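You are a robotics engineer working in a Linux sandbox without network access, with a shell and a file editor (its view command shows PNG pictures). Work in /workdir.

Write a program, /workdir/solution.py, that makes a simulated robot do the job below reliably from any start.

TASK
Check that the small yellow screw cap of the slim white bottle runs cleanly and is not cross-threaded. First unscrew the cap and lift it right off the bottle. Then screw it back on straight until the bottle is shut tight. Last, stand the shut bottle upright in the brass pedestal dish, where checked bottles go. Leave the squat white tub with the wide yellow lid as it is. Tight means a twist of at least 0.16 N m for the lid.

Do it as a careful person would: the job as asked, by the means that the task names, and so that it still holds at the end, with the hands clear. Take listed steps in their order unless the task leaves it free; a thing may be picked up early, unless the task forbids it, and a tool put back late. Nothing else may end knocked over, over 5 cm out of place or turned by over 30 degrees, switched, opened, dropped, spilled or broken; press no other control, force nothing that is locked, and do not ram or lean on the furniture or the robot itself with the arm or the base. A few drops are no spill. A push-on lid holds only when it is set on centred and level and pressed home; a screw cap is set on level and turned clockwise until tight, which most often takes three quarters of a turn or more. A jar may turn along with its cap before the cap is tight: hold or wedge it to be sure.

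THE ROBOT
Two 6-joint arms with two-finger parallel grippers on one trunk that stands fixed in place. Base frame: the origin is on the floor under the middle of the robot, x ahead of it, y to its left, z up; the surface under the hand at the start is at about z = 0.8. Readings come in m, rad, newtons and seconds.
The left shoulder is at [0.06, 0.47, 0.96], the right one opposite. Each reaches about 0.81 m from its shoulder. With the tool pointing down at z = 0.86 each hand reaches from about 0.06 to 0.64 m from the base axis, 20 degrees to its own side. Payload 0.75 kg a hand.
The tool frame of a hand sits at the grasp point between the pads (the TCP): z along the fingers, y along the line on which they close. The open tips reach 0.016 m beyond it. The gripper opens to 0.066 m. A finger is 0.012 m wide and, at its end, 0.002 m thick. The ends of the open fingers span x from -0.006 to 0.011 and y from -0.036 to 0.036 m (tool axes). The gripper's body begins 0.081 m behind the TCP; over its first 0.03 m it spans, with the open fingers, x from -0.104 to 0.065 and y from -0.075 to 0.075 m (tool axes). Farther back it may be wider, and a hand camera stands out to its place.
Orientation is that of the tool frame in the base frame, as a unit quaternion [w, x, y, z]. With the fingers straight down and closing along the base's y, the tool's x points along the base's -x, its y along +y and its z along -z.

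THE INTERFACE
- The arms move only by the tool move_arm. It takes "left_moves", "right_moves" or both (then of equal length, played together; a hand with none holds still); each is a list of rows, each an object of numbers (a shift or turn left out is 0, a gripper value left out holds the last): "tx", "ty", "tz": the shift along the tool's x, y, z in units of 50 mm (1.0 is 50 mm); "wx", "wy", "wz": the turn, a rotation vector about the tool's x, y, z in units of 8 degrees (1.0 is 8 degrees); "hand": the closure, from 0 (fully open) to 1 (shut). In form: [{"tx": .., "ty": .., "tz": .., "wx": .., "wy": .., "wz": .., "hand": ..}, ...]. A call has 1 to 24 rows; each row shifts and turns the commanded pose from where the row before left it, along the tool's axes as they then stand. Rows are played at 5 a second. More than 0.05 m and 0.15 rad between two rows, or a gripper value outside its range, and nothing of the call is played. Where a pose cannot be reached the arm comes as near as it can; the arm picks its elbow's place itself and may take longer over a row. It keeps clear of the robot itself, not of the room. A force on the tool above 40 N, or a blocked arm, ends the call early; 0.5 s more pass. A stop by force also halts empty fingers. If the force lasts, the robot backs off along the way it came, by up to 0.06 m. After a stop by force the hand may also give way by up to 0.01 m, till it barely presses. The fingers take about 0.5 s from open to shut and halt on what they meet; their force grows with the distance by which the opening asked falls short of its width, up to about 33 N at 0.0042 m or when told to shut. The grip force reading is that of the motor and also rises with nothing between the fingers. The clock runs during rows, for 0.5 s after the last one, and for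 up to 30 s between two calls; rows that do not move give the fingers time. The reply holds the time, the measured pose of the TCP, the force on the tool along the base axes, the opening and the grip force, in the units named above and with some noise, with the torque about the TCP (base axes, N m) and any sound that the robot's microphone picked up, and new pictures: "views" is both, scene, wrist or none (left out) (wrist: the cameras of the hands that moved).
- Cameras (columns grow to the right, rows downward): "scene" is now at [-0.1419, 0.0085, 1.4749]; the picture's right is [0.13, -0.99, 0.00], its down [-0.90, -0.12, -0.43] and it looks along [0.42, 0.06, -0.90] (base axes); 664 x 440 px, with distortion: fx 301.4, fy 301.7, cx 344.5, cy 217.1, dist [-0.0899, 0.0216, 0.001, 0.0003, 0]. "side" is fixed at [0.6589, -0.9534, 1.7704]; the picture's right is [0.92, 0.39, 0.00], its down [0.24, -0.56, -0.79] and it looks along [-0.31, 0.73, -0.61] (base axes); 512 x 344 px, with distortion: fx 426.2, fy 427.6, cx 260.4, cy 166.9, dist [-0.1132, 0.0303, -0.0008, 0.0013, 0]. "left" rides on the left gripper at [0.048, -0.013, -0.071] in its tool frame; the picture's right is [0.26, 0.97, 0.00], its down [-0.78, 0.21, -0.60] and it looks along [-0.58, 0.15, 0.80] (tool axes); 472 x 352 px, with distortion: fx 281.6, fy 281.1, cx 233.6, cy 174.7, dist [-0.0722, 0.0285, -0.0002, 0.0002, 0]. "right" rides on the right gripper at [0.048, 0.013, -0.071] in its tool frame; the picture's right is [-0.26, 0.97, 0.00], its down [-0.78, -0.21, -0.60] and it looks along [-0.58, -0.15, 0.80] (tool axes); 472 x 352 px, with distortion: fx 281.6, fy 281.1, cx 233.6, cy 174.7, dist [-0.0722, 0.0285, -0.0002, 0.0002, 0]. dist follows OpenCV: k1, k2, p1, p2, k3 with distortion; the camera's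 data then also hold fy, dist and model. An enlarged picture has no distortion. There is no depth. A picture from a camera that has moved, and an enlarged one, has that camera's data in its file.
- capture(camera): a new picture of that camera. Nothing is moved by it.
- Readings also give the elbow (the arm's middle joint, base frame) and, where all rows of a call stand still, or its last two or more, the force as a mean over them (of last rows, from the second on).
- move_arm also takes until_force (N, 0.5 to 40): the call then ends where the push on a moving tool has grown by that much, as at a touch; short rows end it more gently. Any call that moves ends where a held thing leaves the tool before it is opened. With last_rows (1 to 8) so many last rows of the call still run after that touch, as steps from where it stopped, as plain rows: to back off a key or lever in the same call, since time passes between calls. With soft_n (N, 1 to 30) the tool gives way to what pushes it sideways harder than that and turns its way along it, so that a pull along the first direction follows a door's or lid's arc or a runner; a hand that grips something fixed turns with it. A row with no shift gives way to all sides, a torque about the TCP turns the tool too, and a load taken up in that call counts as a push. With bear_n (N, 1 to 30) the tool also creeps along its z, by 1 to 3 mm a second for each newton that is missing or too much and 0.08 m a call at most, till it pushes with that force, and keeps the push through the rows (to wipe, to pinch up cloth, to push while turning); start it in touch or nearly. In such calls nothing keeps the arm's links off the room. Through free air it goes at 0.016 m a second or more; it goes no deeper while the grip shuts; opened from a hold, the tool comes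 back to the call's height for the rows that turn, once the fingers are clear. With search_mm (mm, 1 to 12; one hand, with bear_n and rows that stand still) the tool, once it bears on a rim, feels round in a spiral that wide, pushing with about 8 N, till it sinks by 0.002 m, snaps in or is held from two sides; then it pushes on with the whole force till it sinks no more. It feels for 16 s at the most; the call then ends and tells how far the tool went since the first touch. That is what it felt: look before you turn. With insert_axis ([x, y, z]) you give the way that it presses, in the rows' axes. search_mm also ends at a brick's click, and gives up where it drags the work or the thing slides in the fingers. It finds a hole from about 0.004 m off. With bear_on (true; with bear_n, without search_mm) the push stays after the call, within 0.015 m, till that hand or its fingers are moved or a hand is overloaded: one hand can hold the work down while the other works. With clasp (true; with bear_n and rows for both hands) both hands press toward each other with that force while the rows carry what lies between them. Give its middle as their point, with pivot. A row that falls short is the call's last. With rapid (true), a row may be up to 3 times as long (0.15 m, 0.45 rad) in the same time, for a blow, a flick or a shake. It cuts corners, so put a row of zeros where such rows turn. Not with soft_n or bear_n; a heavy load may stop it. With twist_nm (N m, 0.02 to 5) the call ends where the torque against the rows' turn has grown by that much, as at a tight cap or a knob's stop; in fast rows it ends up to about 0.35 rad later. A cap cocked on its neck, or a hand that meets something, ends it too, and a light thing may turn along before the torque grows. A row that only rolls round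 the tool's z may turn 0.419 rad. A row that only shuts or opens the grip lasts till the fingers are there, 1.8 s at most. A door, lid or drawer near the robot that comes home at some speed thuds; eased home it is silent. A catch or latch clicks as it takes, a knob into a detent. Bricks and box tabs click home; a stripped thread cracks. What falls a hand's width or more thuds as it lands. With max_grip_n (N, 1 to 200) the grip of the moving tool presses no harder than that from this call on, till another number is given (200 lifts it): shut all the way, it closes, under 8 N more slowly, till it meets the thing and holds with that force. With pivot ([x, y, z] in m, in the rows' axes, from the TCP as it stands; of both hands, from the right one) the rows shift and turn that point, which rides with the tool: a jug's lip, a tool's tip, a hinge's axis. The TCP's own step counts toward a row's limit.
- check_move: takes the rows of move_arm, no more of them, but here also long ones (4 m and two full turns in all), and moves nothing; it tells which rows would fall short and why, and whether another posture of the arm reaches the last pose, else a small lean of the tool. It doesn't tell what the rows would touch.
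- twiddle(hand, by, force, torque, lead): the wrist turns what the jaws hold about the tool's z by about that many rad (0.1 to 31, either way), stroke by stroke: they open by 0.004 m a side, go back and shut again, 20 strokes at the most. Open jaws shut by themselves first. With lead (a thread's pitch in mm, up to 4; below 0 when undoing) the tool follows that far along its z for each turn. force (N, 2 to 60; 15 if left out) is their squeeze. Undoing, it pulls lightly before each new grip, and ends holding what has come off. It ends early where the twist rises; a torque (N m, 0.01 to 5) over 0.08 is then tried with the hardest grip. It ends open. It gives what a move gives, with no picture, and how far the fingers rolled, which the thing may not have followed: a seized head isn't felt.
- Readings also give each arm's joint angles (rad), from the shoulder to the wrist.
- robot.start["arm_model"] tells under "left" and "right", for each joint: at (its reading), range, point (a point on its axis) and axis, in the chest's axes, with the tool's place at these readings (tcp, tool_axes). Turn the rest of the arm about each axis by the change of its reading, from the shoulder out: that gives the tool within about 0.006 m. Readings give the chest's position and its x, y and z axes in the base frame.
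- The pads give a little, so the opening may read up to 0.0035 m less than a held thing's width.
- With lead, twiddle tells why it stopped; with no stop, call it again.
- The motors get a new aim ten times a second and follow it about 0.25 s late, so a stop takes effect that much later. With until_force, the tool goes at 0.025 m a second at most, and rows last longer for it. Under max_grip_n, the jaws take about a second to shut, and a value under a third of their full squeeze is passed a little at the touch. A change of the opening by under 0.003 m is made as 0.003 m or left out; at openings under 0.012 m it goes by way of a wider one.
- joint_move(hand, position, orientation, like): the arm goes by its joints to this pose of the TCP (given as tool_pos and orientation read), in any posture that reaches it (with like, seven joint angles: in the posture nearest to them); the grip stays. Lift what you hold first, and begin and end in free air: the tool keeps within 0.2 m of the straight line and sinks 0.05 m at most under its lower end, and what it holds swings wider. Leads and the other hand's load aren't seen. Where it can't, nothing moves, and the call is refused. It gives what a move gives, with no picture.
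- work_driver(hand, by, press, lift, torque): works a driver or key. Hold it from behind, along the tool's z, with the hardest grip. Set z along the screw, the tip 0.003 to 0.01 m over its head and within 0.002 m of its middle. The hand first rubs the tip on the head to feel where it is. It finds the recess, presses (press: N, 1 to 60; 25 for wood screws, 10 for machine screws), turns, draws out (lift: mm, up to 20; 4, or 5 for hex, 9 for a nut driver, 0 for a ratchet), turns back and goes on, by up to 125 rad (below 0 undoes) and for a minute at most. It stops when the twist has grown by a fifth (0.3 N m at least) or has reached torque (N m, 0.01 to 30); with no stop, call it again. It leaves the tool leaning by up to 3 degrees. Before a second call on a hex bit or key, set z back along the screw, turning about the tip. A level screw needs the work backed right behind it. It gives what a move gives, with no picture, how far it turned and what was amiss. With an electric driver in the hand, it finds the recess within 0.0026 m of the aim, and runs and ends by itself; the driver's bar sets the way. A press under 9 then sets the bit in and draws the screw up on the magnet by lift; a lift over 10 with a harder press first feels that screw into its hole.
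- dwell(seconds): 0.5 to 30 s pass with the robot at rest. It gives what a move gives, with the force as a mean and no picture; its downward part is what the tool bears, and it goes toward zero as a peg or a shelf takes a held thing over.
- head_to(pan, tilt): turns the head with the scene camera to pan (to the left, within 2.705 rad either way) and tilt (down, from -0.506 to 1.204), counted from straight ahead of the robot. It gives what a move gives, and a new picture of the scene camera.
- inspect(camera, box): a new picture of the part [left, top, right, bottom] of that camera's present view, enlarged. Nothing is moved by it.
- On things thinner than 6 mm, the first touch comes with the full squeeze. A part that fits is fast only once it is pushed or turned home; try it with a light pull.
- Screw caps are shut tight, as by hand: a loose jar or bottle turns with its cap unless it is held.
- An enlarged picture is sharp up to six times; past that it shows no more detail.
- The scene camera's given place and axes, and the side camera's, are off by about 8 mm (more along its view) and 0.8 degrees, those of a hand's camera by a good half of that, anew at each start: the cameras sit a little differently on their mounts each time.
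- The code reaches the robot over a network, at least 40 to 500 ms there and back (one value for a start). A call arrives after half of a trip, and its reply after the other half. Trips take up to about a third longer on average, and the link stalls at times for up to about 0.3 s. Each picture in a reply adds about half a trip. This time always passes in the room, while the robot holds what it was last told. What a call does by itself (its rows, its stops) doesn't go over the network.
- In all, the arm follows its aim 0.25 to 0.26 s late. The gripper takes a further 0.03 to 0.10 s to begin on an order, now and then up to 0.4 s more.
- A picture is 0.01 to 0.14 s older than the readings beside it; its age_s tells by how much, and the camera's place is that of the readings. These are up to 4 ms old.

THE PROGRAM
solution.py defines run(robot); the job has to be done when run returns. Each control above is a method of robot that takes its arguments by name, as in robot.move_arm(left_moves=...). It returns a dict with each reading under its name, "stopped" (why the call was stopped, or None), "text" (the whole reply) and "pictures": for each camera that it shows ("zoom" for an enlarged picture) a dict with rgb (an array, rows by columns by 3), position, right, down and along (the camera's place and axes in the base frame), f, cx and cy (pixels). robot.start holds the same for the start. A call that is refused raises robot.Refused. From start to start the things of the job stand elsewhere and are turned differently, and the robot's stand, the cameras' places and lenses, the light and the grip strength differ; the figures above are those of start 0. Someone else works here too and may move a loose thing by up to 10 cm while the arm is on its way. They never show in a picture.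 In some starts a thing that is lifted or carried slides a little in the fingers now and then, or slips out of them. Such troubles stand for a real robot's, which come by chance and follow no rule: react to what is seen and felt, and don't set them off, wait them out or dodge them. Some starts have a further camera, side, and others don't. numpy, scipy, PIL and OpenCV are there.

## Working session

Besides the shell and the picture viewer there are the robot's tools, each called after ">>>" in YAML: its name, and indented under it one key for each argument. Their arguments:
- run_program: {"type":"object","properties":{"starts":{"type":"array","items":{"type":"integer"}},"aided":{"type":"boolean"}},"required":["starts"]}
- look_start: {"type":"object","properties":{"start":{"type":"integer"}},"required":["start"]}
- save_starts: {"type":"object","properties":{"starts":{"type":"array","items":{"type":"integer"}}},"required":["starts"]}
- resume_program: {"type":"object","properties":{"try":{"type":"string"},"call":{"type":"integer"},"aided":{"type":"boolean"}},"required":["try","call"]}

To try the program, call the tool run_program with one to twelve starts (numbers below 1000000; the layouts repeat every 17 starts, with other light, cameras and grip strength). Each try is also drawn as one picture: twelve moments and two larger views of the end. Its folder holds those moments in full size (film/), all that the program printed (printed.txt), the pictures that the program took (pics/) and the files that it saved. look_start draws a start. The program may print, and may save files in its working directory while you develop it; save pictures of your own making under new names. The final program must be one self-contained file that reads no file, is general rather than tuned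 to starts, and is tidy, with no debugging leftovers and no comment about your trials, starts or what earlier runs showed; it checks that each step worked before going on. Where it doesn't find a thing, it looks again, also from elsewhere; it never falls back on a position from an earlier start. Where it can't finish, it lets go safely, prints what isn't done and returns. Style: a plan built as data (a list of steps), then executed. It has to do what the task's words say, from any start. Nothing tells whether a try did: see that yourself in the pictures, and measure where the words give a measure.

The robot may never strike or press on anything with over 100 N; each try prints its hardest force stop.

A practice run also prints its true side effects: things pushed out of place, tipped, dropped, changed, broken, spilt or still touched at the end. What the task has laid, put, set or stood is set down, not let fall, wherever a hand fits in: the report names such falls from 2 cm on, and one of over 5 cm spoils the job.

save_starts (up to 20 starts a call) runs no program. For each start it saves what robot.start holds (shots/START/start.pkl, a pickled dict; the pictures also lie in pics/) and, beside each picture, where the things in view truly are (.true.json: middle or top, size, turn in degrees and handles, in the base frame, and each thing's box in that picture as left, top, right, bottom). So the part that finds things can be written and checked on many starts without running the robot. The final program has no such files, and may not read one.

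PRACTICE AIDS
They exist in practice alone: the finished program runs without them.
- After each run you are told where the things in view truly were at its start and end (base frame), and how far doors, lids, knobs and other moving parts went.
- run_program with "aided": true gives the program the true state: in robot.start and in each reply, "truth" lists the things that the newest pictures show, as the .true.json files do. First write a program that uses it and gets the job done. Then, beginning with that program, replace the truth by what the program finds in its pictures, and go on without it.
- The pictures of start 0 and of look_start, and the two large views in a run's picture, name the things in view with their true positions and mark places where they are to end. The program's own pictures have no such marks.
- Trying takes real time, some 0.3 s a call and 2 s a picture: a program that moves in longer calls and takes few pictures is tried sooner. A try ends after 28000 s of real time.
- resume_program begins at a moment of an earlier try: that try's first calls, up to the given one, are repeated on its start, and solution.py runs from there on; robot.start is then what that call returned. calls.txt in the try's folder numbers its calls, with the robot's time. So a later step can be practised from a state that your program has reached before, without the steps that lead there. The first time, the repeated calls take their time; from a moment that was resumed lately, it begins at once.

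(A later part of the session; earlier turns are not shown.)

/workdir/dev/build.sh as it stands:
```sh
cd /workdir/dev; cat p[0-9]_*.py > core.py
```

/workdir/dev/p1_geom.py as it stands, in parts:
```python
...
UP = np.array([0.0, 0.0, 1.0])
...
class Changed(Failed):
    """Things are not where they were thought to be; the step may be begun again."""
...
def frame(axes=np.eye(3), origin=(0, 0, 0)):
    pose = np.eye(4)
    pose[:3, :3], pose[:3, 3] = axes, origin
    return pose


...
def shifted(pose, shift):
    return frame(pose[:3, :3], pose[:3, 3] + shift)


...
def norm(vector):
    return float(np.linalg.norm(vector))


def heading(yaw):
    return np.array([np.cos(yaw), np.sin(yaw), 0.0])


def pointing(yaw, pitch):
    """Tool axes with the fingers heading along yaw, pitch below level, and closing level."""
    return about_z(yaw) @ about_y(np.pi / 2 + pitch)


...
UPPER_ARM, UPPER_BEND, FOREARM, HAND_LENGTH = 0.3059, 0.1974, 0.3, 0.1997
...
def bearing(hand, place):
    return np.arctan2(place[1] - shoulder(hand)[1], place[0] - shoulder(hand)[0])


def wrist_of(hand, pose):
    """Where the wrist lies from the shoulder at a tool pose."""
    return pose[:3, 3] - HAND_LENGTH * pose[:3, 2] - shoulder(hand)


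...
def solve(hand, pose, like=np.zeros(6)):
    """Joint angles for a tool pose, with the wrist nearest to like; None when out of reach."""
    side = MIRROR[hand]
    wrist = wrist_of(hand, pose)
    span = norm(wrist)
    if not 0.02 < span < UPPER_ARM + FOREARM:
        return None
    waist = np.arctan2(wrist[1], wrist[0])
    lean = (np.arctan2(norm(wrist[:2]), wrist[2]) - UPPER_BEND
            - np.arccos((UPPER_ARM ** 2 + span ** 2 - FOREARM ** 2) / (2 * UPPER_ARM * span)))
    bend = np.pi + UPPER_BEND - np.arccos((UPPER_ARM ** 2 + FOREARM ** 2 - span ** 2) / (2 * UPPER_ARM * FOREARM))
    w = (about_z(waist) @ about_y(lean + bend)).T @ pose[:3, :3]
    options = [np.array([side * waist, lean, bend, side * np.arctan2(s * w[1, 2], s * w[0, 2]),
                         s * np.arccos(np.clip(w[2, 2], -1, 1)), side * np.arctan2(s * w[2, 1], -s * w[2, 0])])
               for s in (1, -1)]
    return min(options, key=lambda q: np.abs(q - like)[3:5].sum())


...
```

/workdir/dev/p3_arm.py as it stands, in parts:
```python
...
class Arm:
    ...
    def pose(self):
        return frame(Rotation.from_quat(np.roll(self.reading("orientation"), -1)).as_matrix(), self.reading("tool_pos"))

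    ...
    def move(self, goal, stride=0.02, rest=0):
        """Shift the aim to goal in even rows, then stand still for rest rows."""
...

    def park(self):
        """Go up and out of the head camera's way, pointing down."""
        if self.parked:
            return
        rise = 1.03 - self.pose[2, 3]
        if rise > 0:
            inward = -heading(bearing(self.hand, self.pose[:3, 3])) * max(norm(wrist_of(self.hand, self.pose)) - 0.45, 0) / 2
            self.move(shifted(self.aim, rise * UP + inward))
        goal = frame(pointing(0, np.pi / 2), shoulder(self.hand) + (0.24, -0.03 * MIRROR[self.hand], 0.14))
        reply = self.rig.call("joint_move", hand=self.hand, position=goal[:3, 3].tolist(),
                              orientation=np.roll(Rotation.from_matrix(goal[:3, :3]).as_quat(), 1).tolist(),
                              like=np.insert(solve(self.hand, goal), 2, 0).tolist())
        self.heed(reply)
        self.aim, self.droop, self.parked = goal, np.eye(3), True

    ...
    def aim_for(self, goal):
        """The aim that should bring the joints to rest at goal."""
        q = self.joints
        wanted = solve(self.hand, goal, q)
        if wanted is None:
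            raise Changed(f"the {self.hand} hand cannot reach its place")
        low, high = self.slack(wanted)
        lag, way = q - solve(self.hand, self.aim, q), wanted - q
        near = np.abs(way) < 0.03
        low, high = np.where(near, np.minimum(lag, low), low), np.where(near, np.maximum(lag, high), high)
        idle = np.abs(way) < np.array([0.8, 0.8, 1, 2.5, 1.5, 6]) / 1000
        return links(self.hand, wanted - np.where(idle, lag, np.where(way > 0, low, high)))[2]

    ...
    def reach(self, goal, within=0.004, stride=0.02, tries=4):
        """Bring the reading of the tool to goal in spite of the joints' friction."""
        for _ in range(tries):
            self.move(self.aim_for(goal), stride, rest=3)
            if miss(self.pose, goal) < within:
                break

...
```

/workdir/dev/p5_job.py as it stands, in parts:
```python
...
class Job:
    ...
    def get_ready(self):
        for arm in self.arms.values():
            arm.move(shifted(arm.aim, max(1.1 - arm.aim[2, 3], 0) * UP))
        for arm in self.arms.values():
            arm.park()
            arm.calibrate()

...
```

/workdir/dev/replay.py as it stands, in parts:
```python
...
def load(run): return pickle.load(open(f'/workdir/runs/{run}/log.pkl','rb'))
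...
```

```bash
cd /workdir/runs; for s in 0 2 10; do echo == $s; grep -E 'GRASP|held|foot-seat|descend|neck|PRINT|>>|place|END|STEP.*(tight|let go|set the|lift)' 017_start$s/out.txt | cut -c1-190; done
```

```text
== 0
 place None
GRASP right 15 0 0.064
 held True w46 [294.9 165.6 801. ] tilt [0.5 -0. ] grip at -62.7 true foot-seat [ 24. -204.  -60.5] tilt 0 dish [262. 376. 838.]
STEP 90 lift the cap right off t120
 neck [283.9 171.6 949.8]
STEP 93 set the cap back on straight t124
 neck [284.3 171.5 949.7]
101  descend False [0.9 -0.1 -3.9] l t135 p (285.2 171.4 945.8) dp (-1.5 1.1 0.6) q6 2.80 tw 0.01 w26.4 B (286 172 866) y172 t0 C (287 172 938) y-56 t2
STEP 106 screw the cap tight t141
STEP 138 let go of the shut bottle t173
 place None
GRASP left 60 0 0.064
 held True w46 [288.8 175.1 799.4] tilt [0.4 -0.4] grip at -65.5 true foot-seat [ 25. -204.  -59.5] tilt 0 dish [262. 376. 838.]
 held True w46 [288.9 174.4 905.3] tilt [-0.6 0.3] grip at -65.7 true foot-seat [ 27.1 -204.  45.5] tilt 1 dish [262. 376. 838.]
 held True w46 [261.8 379.3 903.5] tilt [0.9 -0.4] grip at -65.4 true foot-seat [3.  4.1 44.5] tilt 1 dish [262. 376. 838.]
 foot-seat [4.6 6.5 43.5] true foot-seat [3.  4.1 43.5] tilt 1 dish [262. 376. 838.]
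 held True w46 [256.3 374.7 883.8] tilt [0.4 -0. ] grip at -65.3 true foot-seat [-4. -1. 23.5] tilt 0 dish [262. 376. 838.]
 foot-seat [-2.6 -0.6 23.8] true foot-seat [-4. -1. 23.5] tilt 0 dish [262. 376. 838.]
 held True w46 [258.7 377.4 888.4] tilt [0. -0.2] grip at -65.6 true foot-seat [0.1 1. 29.5] tilt 1 dish [262. 376. 838.]
191  descend True [1.5 0.3 -0.5] l t239 p (259.6 375.8 926.9) dp (1 1.6 2.6) q6 0.02 tw -0.01 w45.8 B (261 375 927) y-160 t1 C (260 375 988) y62 t1
 held True w66 [261.1 376.4 859.2] tilt [-0.8 -0.3] grip at -65.8 true foot-seat [2.2 -1.  0.5] tilt 1 dish [262. 376. 838.]
PRINT Done: the cap was off, is back on tight, and the bottle stands in the dish.
END true foot-seat [2.2 -1.  0.5] tilt 1 dish [262. 376. 838.]
== 2
 place [0.3055 -0.2   0.8  ]
GRASP right 60 0 0.064
 held True w47 [501.8 -160.2 798.1] tilt [1.5 1.3] grip at -66.1 true foot-seat [ 64. -148.  -60.5] tilt 0 dish [439. -10. 838.]
 held True w47 [503.1 -158.9 906.4] tilt [-1.5 -1.4] grip at -66.1 true foot-seat [ 63.2 -144.8  48.6] tilt 3 dish [439. -10. 838.]
 held True w47 [306.1 -197.7 901.6] tilt [-0.3 -0.3] grip at -66.2 true foot-seat [-138. -182.  43.5] tilt 0 dish [439. -10. 838.]
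 held True w47 [305.3 -201.1 830.6] tilt [-0.2 0.1] grip at -66.2 true foot-seat [-137. -186.  -28.5] tilt 1 dish [439. -10. 838.]
58  descend True [1.3 1.5 -1.3] r t66 p (307.6 -197.7 860.8) dp (0.6 0.6 3.5) q6 -0.14 tw -0.10 w47.0 B (305 -195 867) y-5 t1 C (305 -194 928) y-5 t1
GRASP left 15 0 0.064
 held True w46 [280. -206.6 798.4] tilt [-0.8 0.6] grip at -66.1 true foot-seat [-137. -187.  -59.5] tilt 0 dish [439. -10. 838.]
STEP 142 lift the cap right off t188
 neck [309. -207.5 947.5]
STEP 145 set the cap back on straight t192
 neck [309.5 -207.1 947.8]
154  descend False [0.2 0. -4.4] r t205 p (309.7 -207.1 943.4) dp (0.3 -0.2 1.1) q6 -2.78 tw 0.03 w25.8 B (302 -198 866) y-5 t0 C (303 -198 937) y127 t1
STEP 158 screw the cap tight t210
STEP 190 let go of the shut bottle t244
 place None
GRASP left 30 0 0.064
 held True w47 [283. -208.  799.5] tilt [-0.3 0. ] grip at -64.0 true foot-seat [-143. -189.  -59.5] tilt 0 dish [439. -10. 838.]
 held True w47 [283. -207.2 901.8] tilt [-0.1 -0.1] grip at -64.0 true foot-seat [-142.1 -188.  43.5] tilt 1 dish [439. -10. 838.]
 held True w47 [412.2 -21.3 906.1] tilt [0.3 -0.2] grip at -63.7 true foot-seat [-18.1 -3.  45.5] tilt 0 dish [439. -10. 838.]
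 foot-seat [-14.6 -3.5 46.1] true foot-seat [-16.  -4.1 45.5] tilt 0 dish [439. -10. 838.]
 held True w47 [427.3 -17.9 903.4] tilt [0.2 -0.1] grip at -63.8 true foot-seat [0.  0.9 42.5] tilt 1 dish [439. -10. 838.]
 foot-seat [2.  1.4 43.4] true foot-seat [0.  2. 42.5] tilt 1 dish [439. -10. 838.]
 held True w47 [424.6 -20.1 882.7] tilt [0.3 -0.1] grip at -63.8 true foot-seat [-0.1 0.9 22.5] tilt 0 dish [439. -10. 838.]
 foot-seat [4.8 1.8 22.7] true foot-seat [-0.1 0.9 23.5] tilt 0 dish [439. -10. 838.]
 held True w47 [418.3 -22.4 888.1] tilt [0.4 -0.1] grip at -63.8 true foot-seat [-4.  0. 28.5] tilt 0 dish [439. -10. 838.]
261  descend True [-0.3 -1.1 1.7] l t327 p (418.6 -21 931.8) dp (-1.2 0.7 -3.3) q6 -0.08 tw -0.03 w47.3 B (436 -10 928) y9 t0 C (435 -10 989) y-125 t0
 held True w66 [420.1 -23.3 860.4] tilt [4.8 0.6] grip at -63.7 true foot-seat [-3.5 -0.1 0.7] tilt 5 dish [439. -10. 838.]
 held True w48 [419.5 -23.3 860.2] tilt [6. 1.1] grip at -62.4 true foot-seat [-4.7 -1.2 1. ] tilt 6 dish [439. -10. 838.]
 held True w48 [423.8 -22.6 888.9] tilt [0. -0.] grip at -62.4 true foot-seat [1. -1.1 28.5] tilt 1 dish [439. -10. 838.]
282  descend True [1.3 -0.3 1.2] l t354 p (423.8 -22.8 930) dp (-0.6 1.4 -5.9) q6 -0.17 tw -0.08 w47.6 B (441 -10 928) y4 t0 C (441 -10 989) y-129 t0
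 held True w66 [424.7 -22.7 860.3] tilt [-2.5 0.7] grip at -61.8 true foot-seat [2.3 -0.1 0.6] tilt 3 dish [439. -10. 838.]
PRINT Done: the cap was off, is back on tight, and the bottle stands in the dish.
END true foot-seat [2.3 -0.1 0.6] tilt 3 dish [439. -10. 838.]
== 10
 place None
GRASP left 15 -54 0.064
 held True w46 [396. -85.8 799.9] tilt [0.1 -0.2] grip at -65.4 true foot-seat [114.9 -180.  -59.5] tilt 0 dish [264. 86. 838.]
STEP 90 lift the cap right off t124
 neck [381.3 -89.1 949.3]
STEP 93 set the cap back on straight t129
 neck [381.6 -89.4 949.8]
102  descend False [-0.7 0.6 -3.8] r t141 p (380.9 -88.8 946) dp (0.9 -1.9 -1.8) q6 -2.63 tw 0.06 w26.6 B (382 -95 867) y43 t0 C (382 -94 939) y164 t2
STEP 106 screw the cap tight t146
STEP 141 let go of the shut bottle t182
 place None
GRASP right 60 0 0.064
 held True w47 [383. -90.5 799.7] tilt [-0.5 -1.6] grip at -63.1 true foot-seat [120. -180.  -59.5] tilt 0 dish [264. 86. 838.]
 held True w47 [382.8 -90.6 901.7] tilt [0.3 0.4] grip at -63.2 true foot-seat [119.9 -179.1  42.5] tilt 2 dish [264. 86. 838.]
 held True w47 [265.  86.2 900.5] tilt [-0.1 -0.1] grip at -64.1 true foot-seat [4. -4.1 41.5] tilt 2 dish [264. 86. 838.]
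 foot-seat [0.4 0.1 40.5] true foot-seat [4. -5.2 41.5] tilt 2 dish [264. 86. 838.]
 held True w46 [264.3 83.9 881.4] tilt [0.4 1.6] grip at -64.3 true foot-seat [4. -7.3 22.6] tilt 2 dish [264. 86. 838.]
 foot-seat [-0.8 -2. 21.4] true foot-seat [4. -7.3 22.6] tilt 2 dish [264. 86. 838.]
 held True w46 [265.1 85.9 890. ] tilt [-0.1 -0.1] grip at -64.2 true foot-seat [4. -5.1 31.5] tilt 1 dish [264. 86. 838.]
191  descend True [0.9 1.3 3.7] r t244 p (265.8 87.2 932.7) dp (0.3 -3.1 -6.9) q6 -0.04 tw 0.01 w46.5 B (269 84 931) y60 t1 C (269 85 992) y-90 t1
 held True w66 [265.5 87.8 860.1] tilt [-7.2 3.9] grip at -66.4 true foot-seat [4.6 -2.4 0.3] tilt 9 dish [264. 86. 838.]
 held True w48 [264.8 86.8 859.8] tilt [-6.5 5. ] grip at -66.9 true foot-seat [3.6 -2.4 0.2] tilt 8 dish [264. 86. 838.]
 held True w46 [256.6 91.5 890.1] tilt [4.5 -2.2] grip at -67.6 true foot-seat [-3.3 1.2 30.7] tilt 5 dish [264. 86. 838.]
213  descend True [0.8 1.9 0.2] r t272 p (261.4 91.9 932.6) dp (-0.7 -1.6 -5.3) q6 0.04 tw -0.00 w45.8 B (264 89 927) y53 t1 C (264 89 988) y-97 t1
 held True w66 [260.8 91.4 859.8] tilt [0.6 -1. ] grip at -67.7 true foot-seat [0. 0.1 0.5] tilt 1 dish [264. 87. 838.]
PRINT Done: the cap was off, is back on tight, and the bottle stands in the dish.
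END true foot-seat [0. 0.1 0.5] tilt 1 dish [264. 87. 838.]
```

```bash
cd /workdir/dev && python3 - <<'E'
p='p3_arm.py'; s=open(p).read()
a=s.index("    def park(self):"); b=s.index("        goal = frame(pointing(0, np.pi / 2)")
s=s[:a]+'''    def rise_to(self, height):
        """Go straight up to a height, or up and toward the shoulder if the arm is too short for that."""
        if self.pose[2, 3] < height:
            goal = shifted(self.aim, (height - self.pose[2, 3]) * UP)
            inward = -0.005 * heading(bearing(self.hand, goal[:3, 3]))
            while norm(wrist_of(self.hand, goal)) > 0.56:
                goal = shifted(goal, inward)
            self.move(goal)

    def park(self):
        """Go up and out of the head camera's way, pointing down."""
        if self.parked:
            return
        self.rise_to(1.03)
'''+s[b:]
s=s.replace('''        q = self.joints
        wanted = solve(self.hand, goal, q)
        if wanted is None:
            raise Changed(f"the {self.hand} hand cannot reach its place")
''','''        if norm(wrist_of(self.hand, goal)) > UPPER_ARM + FOREARM - 0.002:
            raise Changed(f"the {self.hand} hand cannot reach its place")
        q = self.joints
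        wanted = solve(self.hand, goal, q)
''')
open(p,'w').write(s)
p='p1_geom.py'; s=open(p).read()
s=s.replace('''    span = norm(wrist)
    if not 0.02 < span < UPPER_ARM + FOREARM:
        return None
''','''    span = np.clip(norm(wrist), 0.02, UPPER_ARM + FOREARM - 1e-6)
''').replace("with the wrist nearest to like; None when out of reach.","with the wrist nearest to like.")
open(p,'w').write(s)
p='p5_job.py'; s=open(p).read()
s=s.replace("arm.move(shifted(arm.aim, max(1.1 - arm.aim[2, 3], 0) * UP))","arm.rise_to(1.1)")
open(p,'w').write(s)
E
sh build.sh; python3 - <<'E'
import pickle,numpy as np
for s in range(17):
    r=pickle.load(open(f'/workdir/shots/{s}/start.pkl','rb')); print(s,r['left_tool_pos'],r['right_tool_pos'],'side' in r['pictures'])
E
```

```text
0 [0.3634, 0.4159, 1.0819] [0.3957, -0.4693, 1.0369] True
1 [0.3384, 0.3545, 1.0903] [0.2871, -0.0369, 1.0513] True
2 [0.2846, 0.0541, 1.0522] [0.3587, -0.2156, 1.0537] True
3 [0.2642, 0.1194, 1.1006] [0.2627, -0.123, 1.104] True
4 [0.2902, 0.0115, 1.0508] [0.3077, -0.2837, 1.1682] True
5 [0.3956, 0.4701, 1.0362] [0.3182, -0.3158, 1.1371] True
6 [0.29, 0.0056, 1.0508] [0.3044, -0.2875, 1.1511] True
7 [0.3813, 0.4198, 1.1012] [0.3958, -0.4707, 1.037] True
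8 [0.3121, 0.1687, 1.0989] [0.2665, -0.1142, 1.0783] True
9 [0.2806, 0.2166, 1.1365] [0.2848, -0.0551, 1.0524] True
10 [0.2828, 0.066, 1.08] [0.3877, -0.2426, 1.0527] True
11 [0.3809, 0.381, 1.1253] [0.3963, -0.4695, 1.0367] True
12 [0.2884, 0.0352, 1.0511] [0.3084, -0.2834, 1.1396] True
13 [0.3721, 0.2423, 1.0527] [0.2811, -0.0716, 1.0513] True
14 [0.3963, 0.4701, 1.086] [0.2529, -0.3651, 1.0912] True
15 [0.2775, 0.0836, 1.0522] [0.3291, -0.2586, 1.1172] True
16 [0.2835, 0.0626, 1.0521] [0.289, -0.2055, 1.1424] True
```

>>> run_program:
  starts: [1,3,4,5,6,7,8,9,11,12,13,14]
  aided: true

```text
start 1: the program ran to its end; ended at 517 s after 373 calls; force stops 1, the hardest at 40 N; side effects: none; picture: runs/018_start1/film.png
truly, at the start (base frame, m): micellar water bottle middle [0.438, 0.106, 0.866], turned -63.0 degrees; pedestal dish top [0.397, 0.279, 0.856], turned -94.0 degrees; lid middle [0.438, 0.106, 0.927], turned -63.0 degrees; pedestal dish middle [0.397, 0.279, 0.838], turned -94.0 degrees; lid middle [0.43, -0.193, 0.848], turned -90.0 degrees; body butter jar middle [0.43, -0.193, 0.825], turned -90.0 degrees; polish lid middle [0.63, -0.09, 0.815], turned -90.0 degrees; polish tin middle [0.63, -0.09, 0.808], turned -90.0 degrees; polish dauber middle [0.62, -0.18, 0.837], turned -90.0 degrees; third bench drawer middle [0.508, -0.113, 0.673], slid to -0.0 (shut 0.0, open 0.34)
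truly, at the end (base frame, m): micellar water bottle middle [0.396, 0.278, 0.927], turned -39.0 degrees; pedestal dish top [0.397, 0.279, 0.856], turned -94.0 degrees; lid middle [0.395, 0.277, 0.988], turned 122.0 degrees; pedestal dish middle [0.397, 0.279, 0.838], turned -94.0 degrees; lid middle [0.43, -0.193, 0.848], turned -90.0 degrees; body butter jar middle [0.43, -0.193, 0.825], turned -90.0 degrees
truly, parts that move: third bench drawer slides from 0 (shut) to 340 (open) mm: -0 at the start, -0 to -0 on the way, -0 at the end; second bench drawer slides from 0 (shut) to 340 (open) mm: 0 at the start, 0 to 0 on the way, 0 at the end
Could not take hold of the bottle: the right arm was stopped in row 3 (right hand): the force on the tool passed its limit at 40 N (the readings are from after the stop); the commanded pose is now the measured one. Trying again.
Done: the cap was off, is back on tight, and the bottle stands in the dish.

start 3: the program ran to its end; ended at 806 s after 493 calls; force stops 0; side effects: none; picture: runs/018_start3/film.png
truly, at the start (base frame, m): micellar water bottle middle [0.443, -0.145, 0.866], turned -134.0 degrees; pedestal dish top [0.357, 0.209, 0.856], turned 89.0 degrees; lid middle [0.443, -0.145, 0.927], turned -134.0 degrees; pedestal dish middle [0.357, 0.209, 0.838], turned 89.0 degrees; lid middle [0.38, -0.262, 0.848], turned -90.0 degrees; body butter jar middle [0.38, -0.262, 0.825], turned -90.0 degrees; polish dauber middle [0.57, -0.18, 0.837], turned -90.0 degrees; polish lid middle [0.58, -0.09, 0.815], turned -90.0 degrees; polish tin middle [0.58, -0.09, 0.808], turned -90.0 degrees
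truly, at the end (base frame, m): micellar water bottle middle [0.358, 0.211, 0.927], turned -115.0 degrees; pedestal dish top [0.358, 0.21, 0.856], turned 90.0 degrees; lid middle [0.359, 0.212, 0.988], turned 177.0 degrees; lid middle [0.38, -0.262, 0.848], turned -90.0 degrees; body butter jar middle [0.38, -0.262, 0.825], turned -90.0 degrees; pedestal dish middle [0.358, 0.21, 0.838], turned 90.0 degrees
truly, parts that move: third bench drawer slides from 0 (shut) to 340 (open) mm: -0 at the start, -0 to -0 on the way, -0 at the end; second bench drawer slides from 0 (shut) to 340 (open) mm: 0 at the start, 0 to 0 on the way, 0 at the end
Could not set the cap back on straight: the cap does not go down to its thread. Trying again.
Could not screw the cap tight: the cap binds before it is down. Trying again.
Could not pick the bottle up: the left arm was stopped in row 10 (left hand): the held thing left the tool; the commanded pose is now the measured one. Trying again.
Could not pick the bottle up: the left arm was stopped in row 12 (left hand): the held thing left the tool; the commanded pose is now the measured one. Trying again.
Could not take the hands clear: the left arm was out of reach. Trying again.
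Done: the cap was off, is back on tight, and the bottle stands in the dish.

start 4: the program ran to its end; ended at 308 s after 228 calls; force stops 0; side effects: none; picture: runs/018_start4/film.png
truly, at the start (base frame, m): micellar water bottle middle [0.323, -0.201, 0.866], turned 66.0 degrees; pedestal dish top [0.385, 0.038, 0.856], turned -106.0 degrees; pedestal dish middle [0.385, 0.038, 0.838], turned -106.0 degrees; lid middle [0.323, -0.201, 0.927], turned 66.0 degrees; lid middle [0.38, -0.317, 0.848], turned -90.0 degrees; body butter jar middle [0.38, -0.317, 0.825], turned -90.0 degrees; polish lid middle [0.58, -0.09, 0.815], turned -90.0 degrees; polish tin middle [0.58, -0.09, 0.808], turned -90.0 degrees; polish dauber middle [0.57, -0.18, 0.837], turned -90.0 degrees; third bench drawer middle [0.458, -0.113, 0.673], slid to -0.0 (shut 0.0, open 0.34)
truly, at the end (base frame, m): micellar water bottle middle [0.385, 0.038, 0.927], turned 83.0 degrees; pedestal dish top [0.385, 0.038, 0.856], turned -106.0 degrees; lid middle [0.38, -0.317, 0.848], turned -90.0 degrees; body butter jar middle [0.38, -0.317, 0.825], turned -90.0 degrees
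truly, parts that move: third bench drawer slides from 0 (shut) to 340 (open) mm: -0 at the start, -0 to -0 on the way, -0 at the end; second bench drawer slides from 0 (shut) to 340 (open) mm: 0 at the start, 0 to 0 on the way, 0 at the end
Done: the cap was off, is back on tight, and the bottle stands in the dish.

start 5: the program ran to its end; ended at 349 s after 287 calls; force stops 0; side effects: none; picture: runs/018_start5/film.png
truly, at the start (base frame, m): micellar water bottle middle [0.339, -0.235, 0.866], turned -47.0 degrees; pedestal dish top [0.428, -0.074, 0.856], turned 100.0 degrees; lid middle [0.339, -0.235, 0.927], turned -47.0 degrees; lid middle [0.38, -0.427, 0.848], turned -90.0 degrees; body butter jar middle [0.38, -0.427, 0.825], turned -90.0 degrees; right yoke tassel cord middle [0.674, 0.511, 0.805]; second bench drawer middle [0.458, 0.442, 0.673], slid to 0.0 (shut 0.0, open 0.34); pedestal dish middle [0.428, -0.074, 0.838], turned 100.0 degrees; right neck tassel cord middle [0.746, 0.535, 0.805]; polish dauber middle [0.57, -0.13, 0.837], turned -90.0 degrees
truly, at the end (base frame, m): micellar water bottle middle [0.429, -0.073, 0.927], turned -42.0 degrees; pedestal dish top [0.429, -0.073, 0.856], turned 100.0 degrees; lid middle [0.38, -0.427, 0.848], turned -90.0 degrees; body butter jar middle [0.38, -0.427, 0.825], turned -90.0 degrees
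truly, parts that move: second bench drawer slides from 0 (shut) to 340 (open) mm: 0 at the start, 0 to 0 on the way, 0 at the end; third bench drawer slides from 0 (shut) to 340 (open) mm: -0 at the start, -0 to -0 on the way, -0 at the end; fourth bench drawer slides from 0 (shut) to 340 (open) mm: 0 at the start, 0 to 0 on the way, 0 at the end
Done: the cap was off, is back on tight, and the bottle stands in the dish.

start 6: the program ran to its end; ended at 300 s after 214 calls; force stops 0; side effects: none; picture: runs/018_start6/film.png
truly, at the start (base frame, m): micellar water bottle middle [0.396, -0.119, 0.866], turned -30.0 degrees; pedestal dish top [0.273, -0.099, 0.856], turned -3.0 degrees; lid middle [0.396, -0.119, 0.927], turned -30.0 degrees; pedestal dish middle [0.273, -0.099, 0.838], turned -3.0 degrees; lid middle [0.33, -0.366, 0.848], turned -90.0 degrees; polish lid middle [0.53, -0.04, 0.815], turned -90.0 degrees; body butter jar middle [0.33, -0.366, 0.825], turned -90.0 degrees; polish tin middle [0.53, -0.04, 0.808], turned -90.0 degrees; polish dauber middle [0.52, -0.13, 0.837], turned -90.0 degrees; shoe brush middle [0.625, -0.1, 0.82], turned -85.0 degrees
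truly, at the end (base frame, m): micellar water bottle middle [0.274, -0.099, 0.927], turned -37.0 degrees; pedestal dish top [0.273, -0.099, 0.856], turned -3.0 degrees; lid middle [0.33, -0.366, 0.848], turned -90.0 degrees; body butter jar middle [0.33, -0.366, 0.825], turned -90.0 degrees; lid middle [0.276, -0.1, 0.988], turned 178.0 degrees; right yoke tassel cord middle [0.624, 0.511, 0.805]; fourth bench drawer middle [0.408, -0.568, 0.673], slid to 0.0 (shut 0.0, open 0.34)
truly, parts that move: fourth bench drawer slides from 0 (shut) to 340 (open) mm: 0 at the start, 0 to 0 on the way, 0 at the end
Done: the cap was off, is back on tight, and the bottle stands in the dish.

start 7: the program ran to its end; ended at 309 s after 225 calls; force stops 0; side effects: none; picture: runs/018_start7/film.png
truly, at the start (base frame, m): micellar water bottle middle [0.352, 0.109, 0.866], turned 68.0 degrees; pedestal dish top [0.351, 0.379, 0.856], turned 94.0 degrees; pedestal dish middle [0.351, 0.379, 0.838], turned 94.0 degrees; lid middle [0.352, 0.109, 0.927], turned 68.0 degrees; fourth bench drawer middle [0.508, -0.568, 0.673], slid to 0.0 (shut 0.0, open 0.34); lid middle [0.43, -0.12, 0.848], turned -90.0 degrees; body butter jar middle [0.43, -0.12, 0.825], turned -90.0 degrees; neck scarf middle [0.761, -0.451, 0.805], its own corners [[0.582, -0.262, 0.809], [0.578, -0.609, 0.805], [0.92, -0.625, 0.812], [0.925, -0.279, 0.805]], 100% lying open; second bench drawer middle [0.508, 0.442, 0.673], slid to 0.0 (shut 0.0, open 0.34)
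truly, at the end (base frame, m): micellar water bottle middle [0.35, 0.379, 0.927], turned 104.0 degrees; pedestal dish top [0.351, 0.379, 0.856], turned 95.0 degrees; lid middle [0.348, 0.379, 0.988], turned -31.0 degrees; pedestal dish middle [0.351, 0.379, 0.838], turned 95.0 degrees
truly, parts that move: fourth bench drawer slides from 0 (shut) to 340 (open) mm: 0 at the start, 0 to 0 on the way, 0 at the end; second bench drawer slides from 0 (shut) to 340 (open) mm: 0 at the start, 0 to 0 on the way, 0 at the end; third bench drawer slides from 0 (shut) to 340 (open) mm: -0 at the start, -0 to -0 on the way, -0 at the end
Done: the cap was off, is back on tight, and the bottle stands in the dish.

start 8: the program ran to its end; ended at 375 s after 265 calls; force stops 0; side effects: none; picture: runs/018_start8/film.png
truly, at the start (base frame, m): micellar water bottle middle [0.429, -0.064, 0.866], turned -8.0 degrees; pedestal dish top [0.349, 0.208, 0.856], turned 51.0 degrees; lid middle [0.429, -0.064, 0.927], turned -8.0 degrees; pedestal dish middle [0.349, 0.208, 0.838], turned 51.0 degrees; lid middle [0.38, -0.208, 0.848], turned -90.0 degrees; body butter jar middle [0.38, -0.208, 0.825], turned -90.0 degrees; polish dauber middle [0.57, -0.18, 0.837], turned -90.0 degrees; polish lid middle [0.58, -0.09, 0.815], turned -90.0 degrees; polish tin middle [0.58, -0.09, 0.808], turned -90.0 degrees; third bench drawer middle [0.458, -0.113, 0.673], slid to -0.0 (shut 0.0, open 0.34)
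truly, at the end (base frame, m): micellar water bottle middle [0.349, 0.208, 0.927], turned 3.0 degrees; pedestal dish top [0.349, 0.207, 0.856], turned 52.0 degrees; lid middle [0.349, 0.21, 0.988], turned -128.0 degrees; pedestal dish middle [0.349, 0.207, 0.838], turned 52.0 degrees; lid middle [0.38, -0.208, 0.848], turned -90.0 degrees; body butter jar middle [0.38, -0.208, 0.825], turned -90.0 degrees
truly, parts that move: third bench drawer slides from 0 (shut) to 340 (open) mm: -0 at the start, -0 to -0 on the way, -0 at the end; second bench drawer slides from 0 (shut) to 340 (open) mm: 0 at the start, 0 to 0 on the way, 0 at the end
Could not take hold of the bottle: the left arm was stopped in row 13 (left hand): the held thing left the tool; the commanded pose is now the measured one. Trying again.
Done: the cap was off, is back on tight, and the bottle stands in the dish.

start 9: the program ran to its end; ended at 251 s after 197 calls; force stops 0; side effects: none; picture: runs/018_start9/film.png
truly, at the start (base frame, m): micellar water bottle middle [0.319, -0.052, 0.866], turned -36.0 degrees; pedestal dish top [0.298, 0.338, 0.856], turned 3.0 degrees; lid middle [0.319, -0.052, 0.927], turned -36.0 degrees; lid middle [0.33, -0.182, 0.848], turned -90.0 degrees; body butter jar middle [0.33, -0.182, 0.825], turned -90.0 degrees; pedestal dish middle [0.298, 0.338, 0.838], turned 3.0 degrees; polish lid middle [0.53, -0.09, 0.815], turned -90.0 degrees; polish dauber middle [0.52, -0.18, 0.837], turned -90.0 degrees; polish tin middle [0.53, -0.09, 0.808], turned -90.0 degrees; shoe brush middle [0.625, -0.15, 0.82], turned -85.0 degrees
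truly, at the end (base frame, m): micellar water bottle middle [0.298, 0.338, 0.927], turned -6.0 degrees; pedestal dish top [0.298, 0.338, 0.856], turned 3.0 degrees; lid middle [0.298, 0.337, 0.988], turned -144.0 degrees; pedestal dish middle [0.298, 0.338, 0.838], turned 3.0 degrees; lid middle [0.33, -0.182, 0.848], turned -90.0 degrees; body butter jar middle [0.33, -0.182, 0.825], turned -90.0 degrees; right yoke tassel cord middle [0.624, 0.461, 0.805]
Done: the cap was off, is back on tight, and the bottle stands in the dish.

start 11: the program ran to its end; ended at 311 s after 239 calls; force stops 0; side effects: none; picture: runs/018_start11/film.png
truly, at the start (base frame, m): micellar water bottle middle [0.388, 0.124, 0.866], turned 175.0 degrees; pedestal dish top [0.339, 0.279, 0.856], turned -17.0 degrees; pedestal dish middle [0.339, 0.279, 0.838], turned -17.0 degrees; lid middle [0.388, 0.124, 0.927], turned 175.0 degrees; lid middle [0.33, -0.206, 0.848], turned -90.0 degrees; body butter jar middle [0.33, -0.206, 0.825], turned -90.0 degrees; neck scarf middle [0.661, -0.451, 0.805], its own corners [[0.482, -0.262, 0.809], [0.478, -0.609, 0.805], [0.82, -0.625, 0.812], [0.825, -0.279, 0.805]], 100% lying open; polish dauber middle [0.52, -0.13, 0.837], turned -90.0 degrees; right yoke tassel cord middle [0.624, 0.511, 0.805]; lint roller middle [0.52, -0.78, 0.826], turned -90.0 degrees
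truly, at the end (base frame, m): micellar water bottle middle [0.341, 0.277, 0.927], turned -168.0 degrees; pedestal dish top [0.34, 0.278, 0.856], turned -17.0 degrees; lid middle [0.342, 0.277, 0.988], turned 59.0 degrees; pedestal dish middle [0.34, 0.278, 0.838], turned -17.0 degrees; lid middle [0.33, -0.206, 0.848], turned -90.0 degrees; body butter jar middle [0.33, -0.206, 0.825], turned -90.0 degrees; right yoke tassel cord middle [0.624, 0.511, 0.805]; second bench drawer middle [0.408, 0.442, 0.673], slid to 0.0 (shut 0.0, open 0.34); fourth bench drawer middle [0.408, -0.568, 0.673], slid to 0.0 (shut 0.0, open 0.34)
truly, parts that move: second bench drawer slides from 0 (shut) to 340 (open) mm: 0 at the start, 0 to 0 on the way, 0 at the end; fourth bench drawer slides from 0 (shut) to 340 (open) mm: 0 at the start, 0 to 0 on the way, 0 at the end
Done: the cap was off, is back on tight, and the bottle stands in the dish.

start 12: the program ran to its end; ended at 284 s after 224 calls; force stops 0; side effects: none; picture: runs/018_start12/film.png
truly, at the start (base frame, m): micellar water bottle middle [0.342, -0.202, 0.866], turned -42.0 degrees; pedestal dish top [0.431, 0.033, 0.856], turned 46.0 degrees; lid middle [0.342, -0.202, 0.927], turned -42.0 degrees; pedestal dish middle [0.431, 0.033, 0.838], turned 46.0 degrees; lid middle [0.43, -0.399, 0.848], turned -90.0 degrees; body butter jar middle [0.43, -0.399, 0.825], turned -90.0 degrees; polish lid middle [0.63, 0.01, 0.815], turned -90.0 degrees; polish dauber middle [0.62, -0.08, 0.837], turned -90.0 degrees; polish tin middle [0.63, 0.01, 0.808], turned -90.0 degrees; third bench drawer middle [0.508, -0.013, 0.673], slid to -0.0 (shut 0.0, open 0.34)
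truly, at the end (base frame, m): micellar water bottle middle [0.432, 0.033, 0.927], turned -34.0 degrees; pedestal dish top [0.431, 0.033, 0.856], turned 46.0 degrees; lid middle [0.43, -0.399, 0.848], turned -90.0 degrees; body butter jar middle [0.43, -0.399, 0.825], turned -90.0 degrees
truly, parts that move: third bench drawer slides from 0 (shut) to 340 (open) mm: -0 at the start, -0 to -0 on the way, -0 at the end; fourth bench drawer slides from 0 (shut) to 340 (open) mm: 0 at the start, 0 to 0 on the way, 0 at the end
Done: the cap was off, is back on tight, and the bottle stands in the dish.

start 13: the program ran to its end; ended at 288 s after 221 calls; force stops 0; side effects: none; picture: runs/018_start13/film.png
truly, at the start (base frame, m): micellar water bottle middle [0.334, -0.055, 0.866], turned -104.0 degrees; pedestal dish top [0.381, 0.334, 0.856], turned 13.0 degrees; lid middle [0.334, -0.055, 0.927], turned -104.0 degrees; pedestal dish middle [0.381, 0.334, 0.838], turned 13.0 degrees; lid middle [0.38, -0.137, 0.848], turned -90.0 degrees; body butter jar middle [0.38, -0.137, 0.825], turned -90.0 degrees; polish dauber middle [0.57, -0.13, 0.837], turned -90.0 degrees; polish lid middle [0.58, -0.04, 0.815], turned -90.0 degrees; polish tin middle [0.58, -0.04, 0.808], turned -90.0 degrees; third bench drawer middle [0.458, -0.063, 0.673], slid to -0.0 (shut 0.0, open 0.34); second bench drawer middle [0.458, 0.442, 0.673], slid to 0.0 (shut 0.0, open 0.34)
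truly, at the end (base frame, m): micellar water bottle middle [0.382, 0.333, 0.927], turned -71.0 degrees; pedestal dish top [0.383, 0.333, 0.856], turned 14.0 degrees; lid middle [0.379, 0.334, 0.988], turned 149.0 degrees; pedestal dish middle [0.383, 0.333, 0.838], turned 14.0 degrees; lid middle [0.38, -0.137, 0.848], turned -90.0 degrees
truly, parts that move: third bench drawer slides from 0 (shut) to 340 (open) mm: -0 at the start, -0 to -0 on the way, -0 at the end; second bench drawer slides from 0 (shut) to 340 (open) mm: 0 at the start, 0 to 0 on the way, 0 at the end
Done: the cap was off, is back on tight, and the bottle stands in the dish.

start 14: the program ran to its end; ended at 579 s after 454 calls; force stops 0; side effects: none; picture: runs/018_start14/film.png
truly, at the start (base frame, m): micellar water bottle middle [0.286, -0.307, 0.866], turned -113.0 degrees; pedestal dish top [0.345, 0.128, 0.856], turned -74.0 degrees; lid middle [0.286, -0.307, 0.927], turned -113.0 degrees; lid middle [0.33, -0.409, 0.848], turned -90.0 degrees; body butter jar middle [0.33, -0.409, 0.825], turned -90.0 degrees; right yoke tassel cord middle [0.624, 0.561, 0.805]; pedestal dish middle [0.345, 0.128, 0.838], turned -74.0 degrees; right neck tassel cord middle [0.696, 0.585, 0.805]
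truly, at the end (base frame, m): micellar water bottle middle [0.283, -0.207, 0.866], turned -94.0 degrees; pedestal dish top [0.345, 0.128, 0.856], turned -74.0 degrees; lid middle [0.283, -0.207, 0.928], turned -136.0 degrees; lid middle [0.33, -0.409, 0.848], turned -90.0 degrees; pedestal dish middle [0.345, 0.128, 0.838], turned -74.0 degrees; body butter jar middle [0.33, -0.409, 0.825], turned -90.0 degrees; polish dauber middle [0.52, -0.08, 0.837], turned -90.0 degrees; polish lid middle [0.53, 0.01, 0.815], turned -90.0 degrees; polish tin middle [0.53, 0.01, 0.808], turned -90.0 degrees; shoe brush middle [0.625, -0.05, 0.82], turned -85.0 degrees; lint roller middle [0.52, -0.73, 0.826], turned -90.0 degrees
truly, parts that move: fourth bench drawer slides from 0 (shut) to 340 (open) mm: 0 at the start, 0 to 0 on the way, 0 at the end
Could not set the cap back on straight: the cap does not go down to its thread. Trying again.
Could not unscrew the cap: the right arm was stopped in row 4 (right hand): the held thing left the tool; the commanded pose is now the measured one. Trying again.
Could not unscrew the cap: the right arm was stopped in row 4 (right hand): the held thing left the tool; the commanded pose is now the measured one. Trying again.
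Could not pick the bottle up: the left arm was out of reach. Trying again.
Stopped: the left arm was out of reach. Not done: look at the bench again; pick the bottle up; bring it over the dish; stand it upright in the dish; take the hands clear; check that it stands there.
The hands are not clear: the left arm was out of reach.
```

```bash
cd /workdir/runs; cat > ../dev/ctx.sh <<'E'
#!/bin/sh
# ctx.sh RUN pattern before after
grep -v 'fit .*scene\|  spot' /workdir/runs/$1/out.txt | awk '/ fit /{k=$2; if(k==p){held=$0;next}} {if(held){print held;held=""}} / fit /{p=$2;held=$0;next} {print}' | grep -E -B$3 -A$4 -- "$2" | cut -c1-${5:-185}
E
chmod +x ../dev/ctx.sh; ../dev/ctx.sh 018_start1 'PRINT Could' 22 6; echo; echo ======; ../dev/ctx.sh 018_start8 'PRINT Could' 14 22
```

```text
   fit 50 right BOTTLE d [0.1 0.1 0.1] at [382.  97.9 835.3] tilt [0. 0.3] [0.78 0.5 0.92]
 held True w47 [382.  97.9 824.4] tilt [0. 0.3] grip at -65.9 true foot-seat [-22.1 -176.2 -33.5] tilt 2 dish [397. 279. 838.]
55  descend True [0.5 1.6 10.5] r t63 p (382.9 101 887.3) dp (-2.8 -2.7 -9.7) q6 -0.06 tw 0.08 w47.2 B (377 108 879) y-57 t1 C (378 109 940) y-57 t1
59  reach [-0.2 -0.2 2.2] l t68 p (301 500.2 1151.2) dp (-0.9 -0.3 -2.3) q6 -0.13 tw -0.00 w66.0 B (377 107 877) y-57 t1 C (378 108 938) y-57 t1
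60  parked l t70 p (302.5 500.5 1095.3) dp (2.5 0.5 -4.7) q6 -0.13 tw 0.01 w66.0 B (377 107 877) y-57 t1 C (377 108 938) y-57 t1
63  reach [-0.8 -0.7 -4.8] r t74 p (361.6 67.2 912) dp (-0.7 -3 -30.7) q6 -0.05 tw -0.01 w66.0 B (376 105 866) y-57 t0 C (376 105 927) y-57 t0
65  parked r t78 p (305.2 -500.4 1093.9) dp (5.2 -0.4 -6.1) q6 -0.13 tw -0.03 w66.0 B (376 105 866) y-57 t0 C (376 105 927) y-57 t0
 spot bottle True [0.3841 0.096 0.8  ] offset [-10.8 -18.5  0. ]
 spot dish True [0.4058 0.2726 0.8  ] offset [-10.8 -18.5  0. ]
 spot tub True [0.4358 -0.2067 0.8  ] offset [-10.8 -18.5  0. ]
 front 0.319
GRASP right 15 0 0.064
72  reach [-0.2 0.7 -0.9] r t89 p (316.7 -20.7 969.1) dp (-1 -1.8 -21.9) q6 0.01 tw 0.05 w66.0 B (376 105 866) y-57 t0 C (376 105 927) y-57 t0
 spot bottle True [0.384 0.0958 0.8  ] offset [-10.8 -18.5  0. ]
 spot dish True [0.4059 0.2726 0.8  ] offset [-10.8 -18.5  0. ]
 spot tub True [0.4335 -0.206  0.8  ] offset [-10.8 -18.5  0. ]
   fit 76 right BOTTLE d [-0.5 11.5 10.4] at [381.4 113.7 810.7] tilt [1.9 -5.3] [0.69 0.25 0.95]
 plumb [386.6 98.2 797.8] skew [-6.6 -1.2 -0. ]
78  reach [-0.9 1.3 -0.2] r t94 p (345.9 32.8 890.3) dp (-3.4 -2.7 -8.3) q6 0.08 tw -0.08 w66.0 B (376 105 866) y-57 t0 C (376 105 927) y-57 t0
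   fit 79 right BOTTLE d [ 4.9 -10.5  1.9] at [391.9 85.9 799.7] tilt [-0.3 1.4] [0.78 0.5 0.86]
 plumb [390.1 86.8 783.2] skew [-6.3 0.4 0.1]
   >> 82 move_arm ['stops so far: 1, the hardest at 40 N', 'stopped in row 3 (right hand): the force on the tool passed its limit at 40 N (the readings are from after the stop); the com
PRINT Could not take hold of the bottle: the right arm was stopped in row 3 (right hand): the force on the tool passed its limit at 40 N (the readings are from after the stop); the comm
   >> 83 move_arm ['stops so far: 1, the hardest at 40 N']
   >> 84 move_arm ['stops so far: 1, the hardest at 40 N']
   >> 85 move_arm ['stops so far: 1, the hardest at 40 N']
85  reach [1.8 2. 5.8] r t103 p (343 16.4 880.3) dp (1 -0.9 -14.1) q6 0.07 tw -0.00 w66.0 B (376 105 866) y-57 t0 C (376 105 927) y-57 t0
   >> 86 move_arm ['stops so far: 1, the hardest at 40 N']
   >> 87 joint_move ['stops so far: 1, the hardest at 40 N']

======
 spot tub True [0.4052 -0.2137 0.8  ] offset [0. 0. 0.]
   fit 29 left BOTTLE d [-28.8 16.8 15.6] at [427.1 -45.7 815.7] tilt [-2.1 -2.9] [0.47 0.08 0.44]
 plumb [423.9 -63.7 793.2] skew [-6.2 1.9 -0. ]
30  reach [-2.3 -2.1 -0.4] l t33 p (385.1 -5.3 892.8) dp (0.3 0.7 -2.7) q6 -0.03 tw -0.07 w66.0 B (429 -64 866) y-8 t0 C (429 -64 927) y-8 t0
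   fit 31 left BOTTLE d [-4.5 -7.4 -3.4] at [419.2 -70.2 789.8] tilt [0.2 -0.7] [1. 1. 1.]
 plumb [419.5 -71.5 790.8] skew [-6.9 1.9 -0. ]
32  reach [-0.4 0.8 -2.6] l t36 p (396.6 -31.8 852.2) dp (-2.2 5.7 -10.3) q6 -0.10 tw -0.05 w66.0 B (429 -64 866) y-8 t0 C (429 -64 927) y-8 t0
   fit 33 left BOTTLE d [-2.5 -1.7 -0.4] at [416.2 -73.7 790.4] tilt [0.7 0.4] [0.9 0.5 0.86]
 plumb [416.9 -73.3 790.5] skew [-6.5 1.2 -0.1]
36  reach [0.2 0.4 -1.7] l t42 p (416.1 -71.2 852.8) dp (-6.2 6 -38.3) q6 -0.06 tw -0.08 w66.0 B (429 -64 866) y-8 t0 C (429 -64 927) y-8 t0
39  grip F32 l t48 p (418.5 -71.3 855.8) dp (-1.4 2.9 -8.8) q6 0.12 tw 0.07 w45.6 B (429 -64 867) y-8 t0 C (429 -64 928) y-8 t0
   fit 40 left BOTTLE d [1.7 1.1 -1.6] at [419.2 -72.7 788.9] tilt [-0.4 0.4] [0.79 0.5 0.83]
 held True w46 [419.2 -72.7 798.4] tilt [-0.4 0.4] grip at -66.9 true foot-seat [ 80. -272.  -59.5] tilt 0 dish [349. 208. 838.]
   >> 41 move_arm ['stopped in row 13 (left hand): the held thing left the tool; the commanded pose is now the measured one']
PRINT Could not take hold of the bottle: the left arm was stopped in row 13 (left hand): the held thing left the tool; the commanded pose is now the measured one. Trying again.
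44  reach [1.6 -0.4 -1.1] r t56 p (304.9 -501.1 1146.4) dp (0.9 -0.3 -5.6) q6 -0.12 tw -0.02 w66.0 B (414 -94 866) y-6 t0 C (414 -94 927) y-6 t0
45  parked r t58 p (302.6 -500.8 1095.5) dp (2.6 -0.8 -4.5) q6 -0.12 tw 0.02 w66.0 B (414 -94 866) y-6 t0 C (414 -94 927) y-6 t0
48  reach [-0.6 -1.4 12.5] l t62 p (399.5 -40.3 1003.7) dp (0.3 -2.9 -11.9) q6 -0.10 tw -0.10 w66.0 B (414 -94 866) y-6 t0 C (414 -94 927) y-6 t0
50  parked l t66 p (304.4 500.6 1095.5) dp (4.4 0.6 -4.5) q6 -0.13 tw 0.08 w66.0 B (414 -94 866) y-6 t0 C (414 -94 927) y-6 t0
STEP 50 find the bottle, the dish and the tub t66
 spot bottle True [0.4017 -0.1042 0.8  ] offset [-36.5 -7.3  0. ]
 spot dish True [0.3289 0.2025 0.8  ] offset [-36.5 -7.3  0. ]
 spot tub True [0.3686 -0.2209 0.8  ] offset [-36.5 -7.3  0. ]
 front 0.244
STEP 54 take hold of the bottle t68
 place None
GRASP left 15 30 0.064
56  reach [-0.3 -0.1 -1.3] l t77 p (283.4 -38.3 968.7) dp (-0.1 4.3 -8.5) q6 1.29 tw 0.06 w66.0 B (414 -94 866) y-6 t0 C (414 -94 927) y-6 t0
 spot bottle True [0.3985 -0.1039 0.8  ] offset [-36.5 -7.3  0. ]
 spot dish False [0.3289 0.2025 0.8  ] offset [-36.5 -7.3  0. ]
 spot tub True [0.3686 -0.2209 0.8  ] offset [-36.5 -7.3  0. ]
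   fit 65 left BOTTLE d [-12.6 -14.5  3.3] at [389.9 -113.8 803.5] tilt [-0.7 -4.2] [0.48 0.08 0.36]
 plumb [422.4 -95.4 802. ] skew [-4.9 5.1 0. ]
67  reach [0.4 0.1 -2.5] l t85 p (354.9 -57.7 892.3) dp (-3.3 3.8 -31.7) q6 2.28 tw 0.03 w66.0 B (414 -94 866) y-6 t0 C (414 -94 927) y-6 t0
   fit 68 left BOTTLE d [0.8 14.  1. ] at [422.7 -80.8 803. ] tilt [0.5 -0.6] [0.26 0.42 0.48]
 plumb [413.7 -106.2 815.4] skew [-2.6 4.8 0.1]
69  reach [-0.6 -0.8 -2.6] l t88 p (374 -84.9 876.8) dp (-2 2.9 -9.2) q6 2.30 tw 0.14 w66.0 B (414 -94 866) y-6 t0 C (414 -94 927) y-6 t0
```

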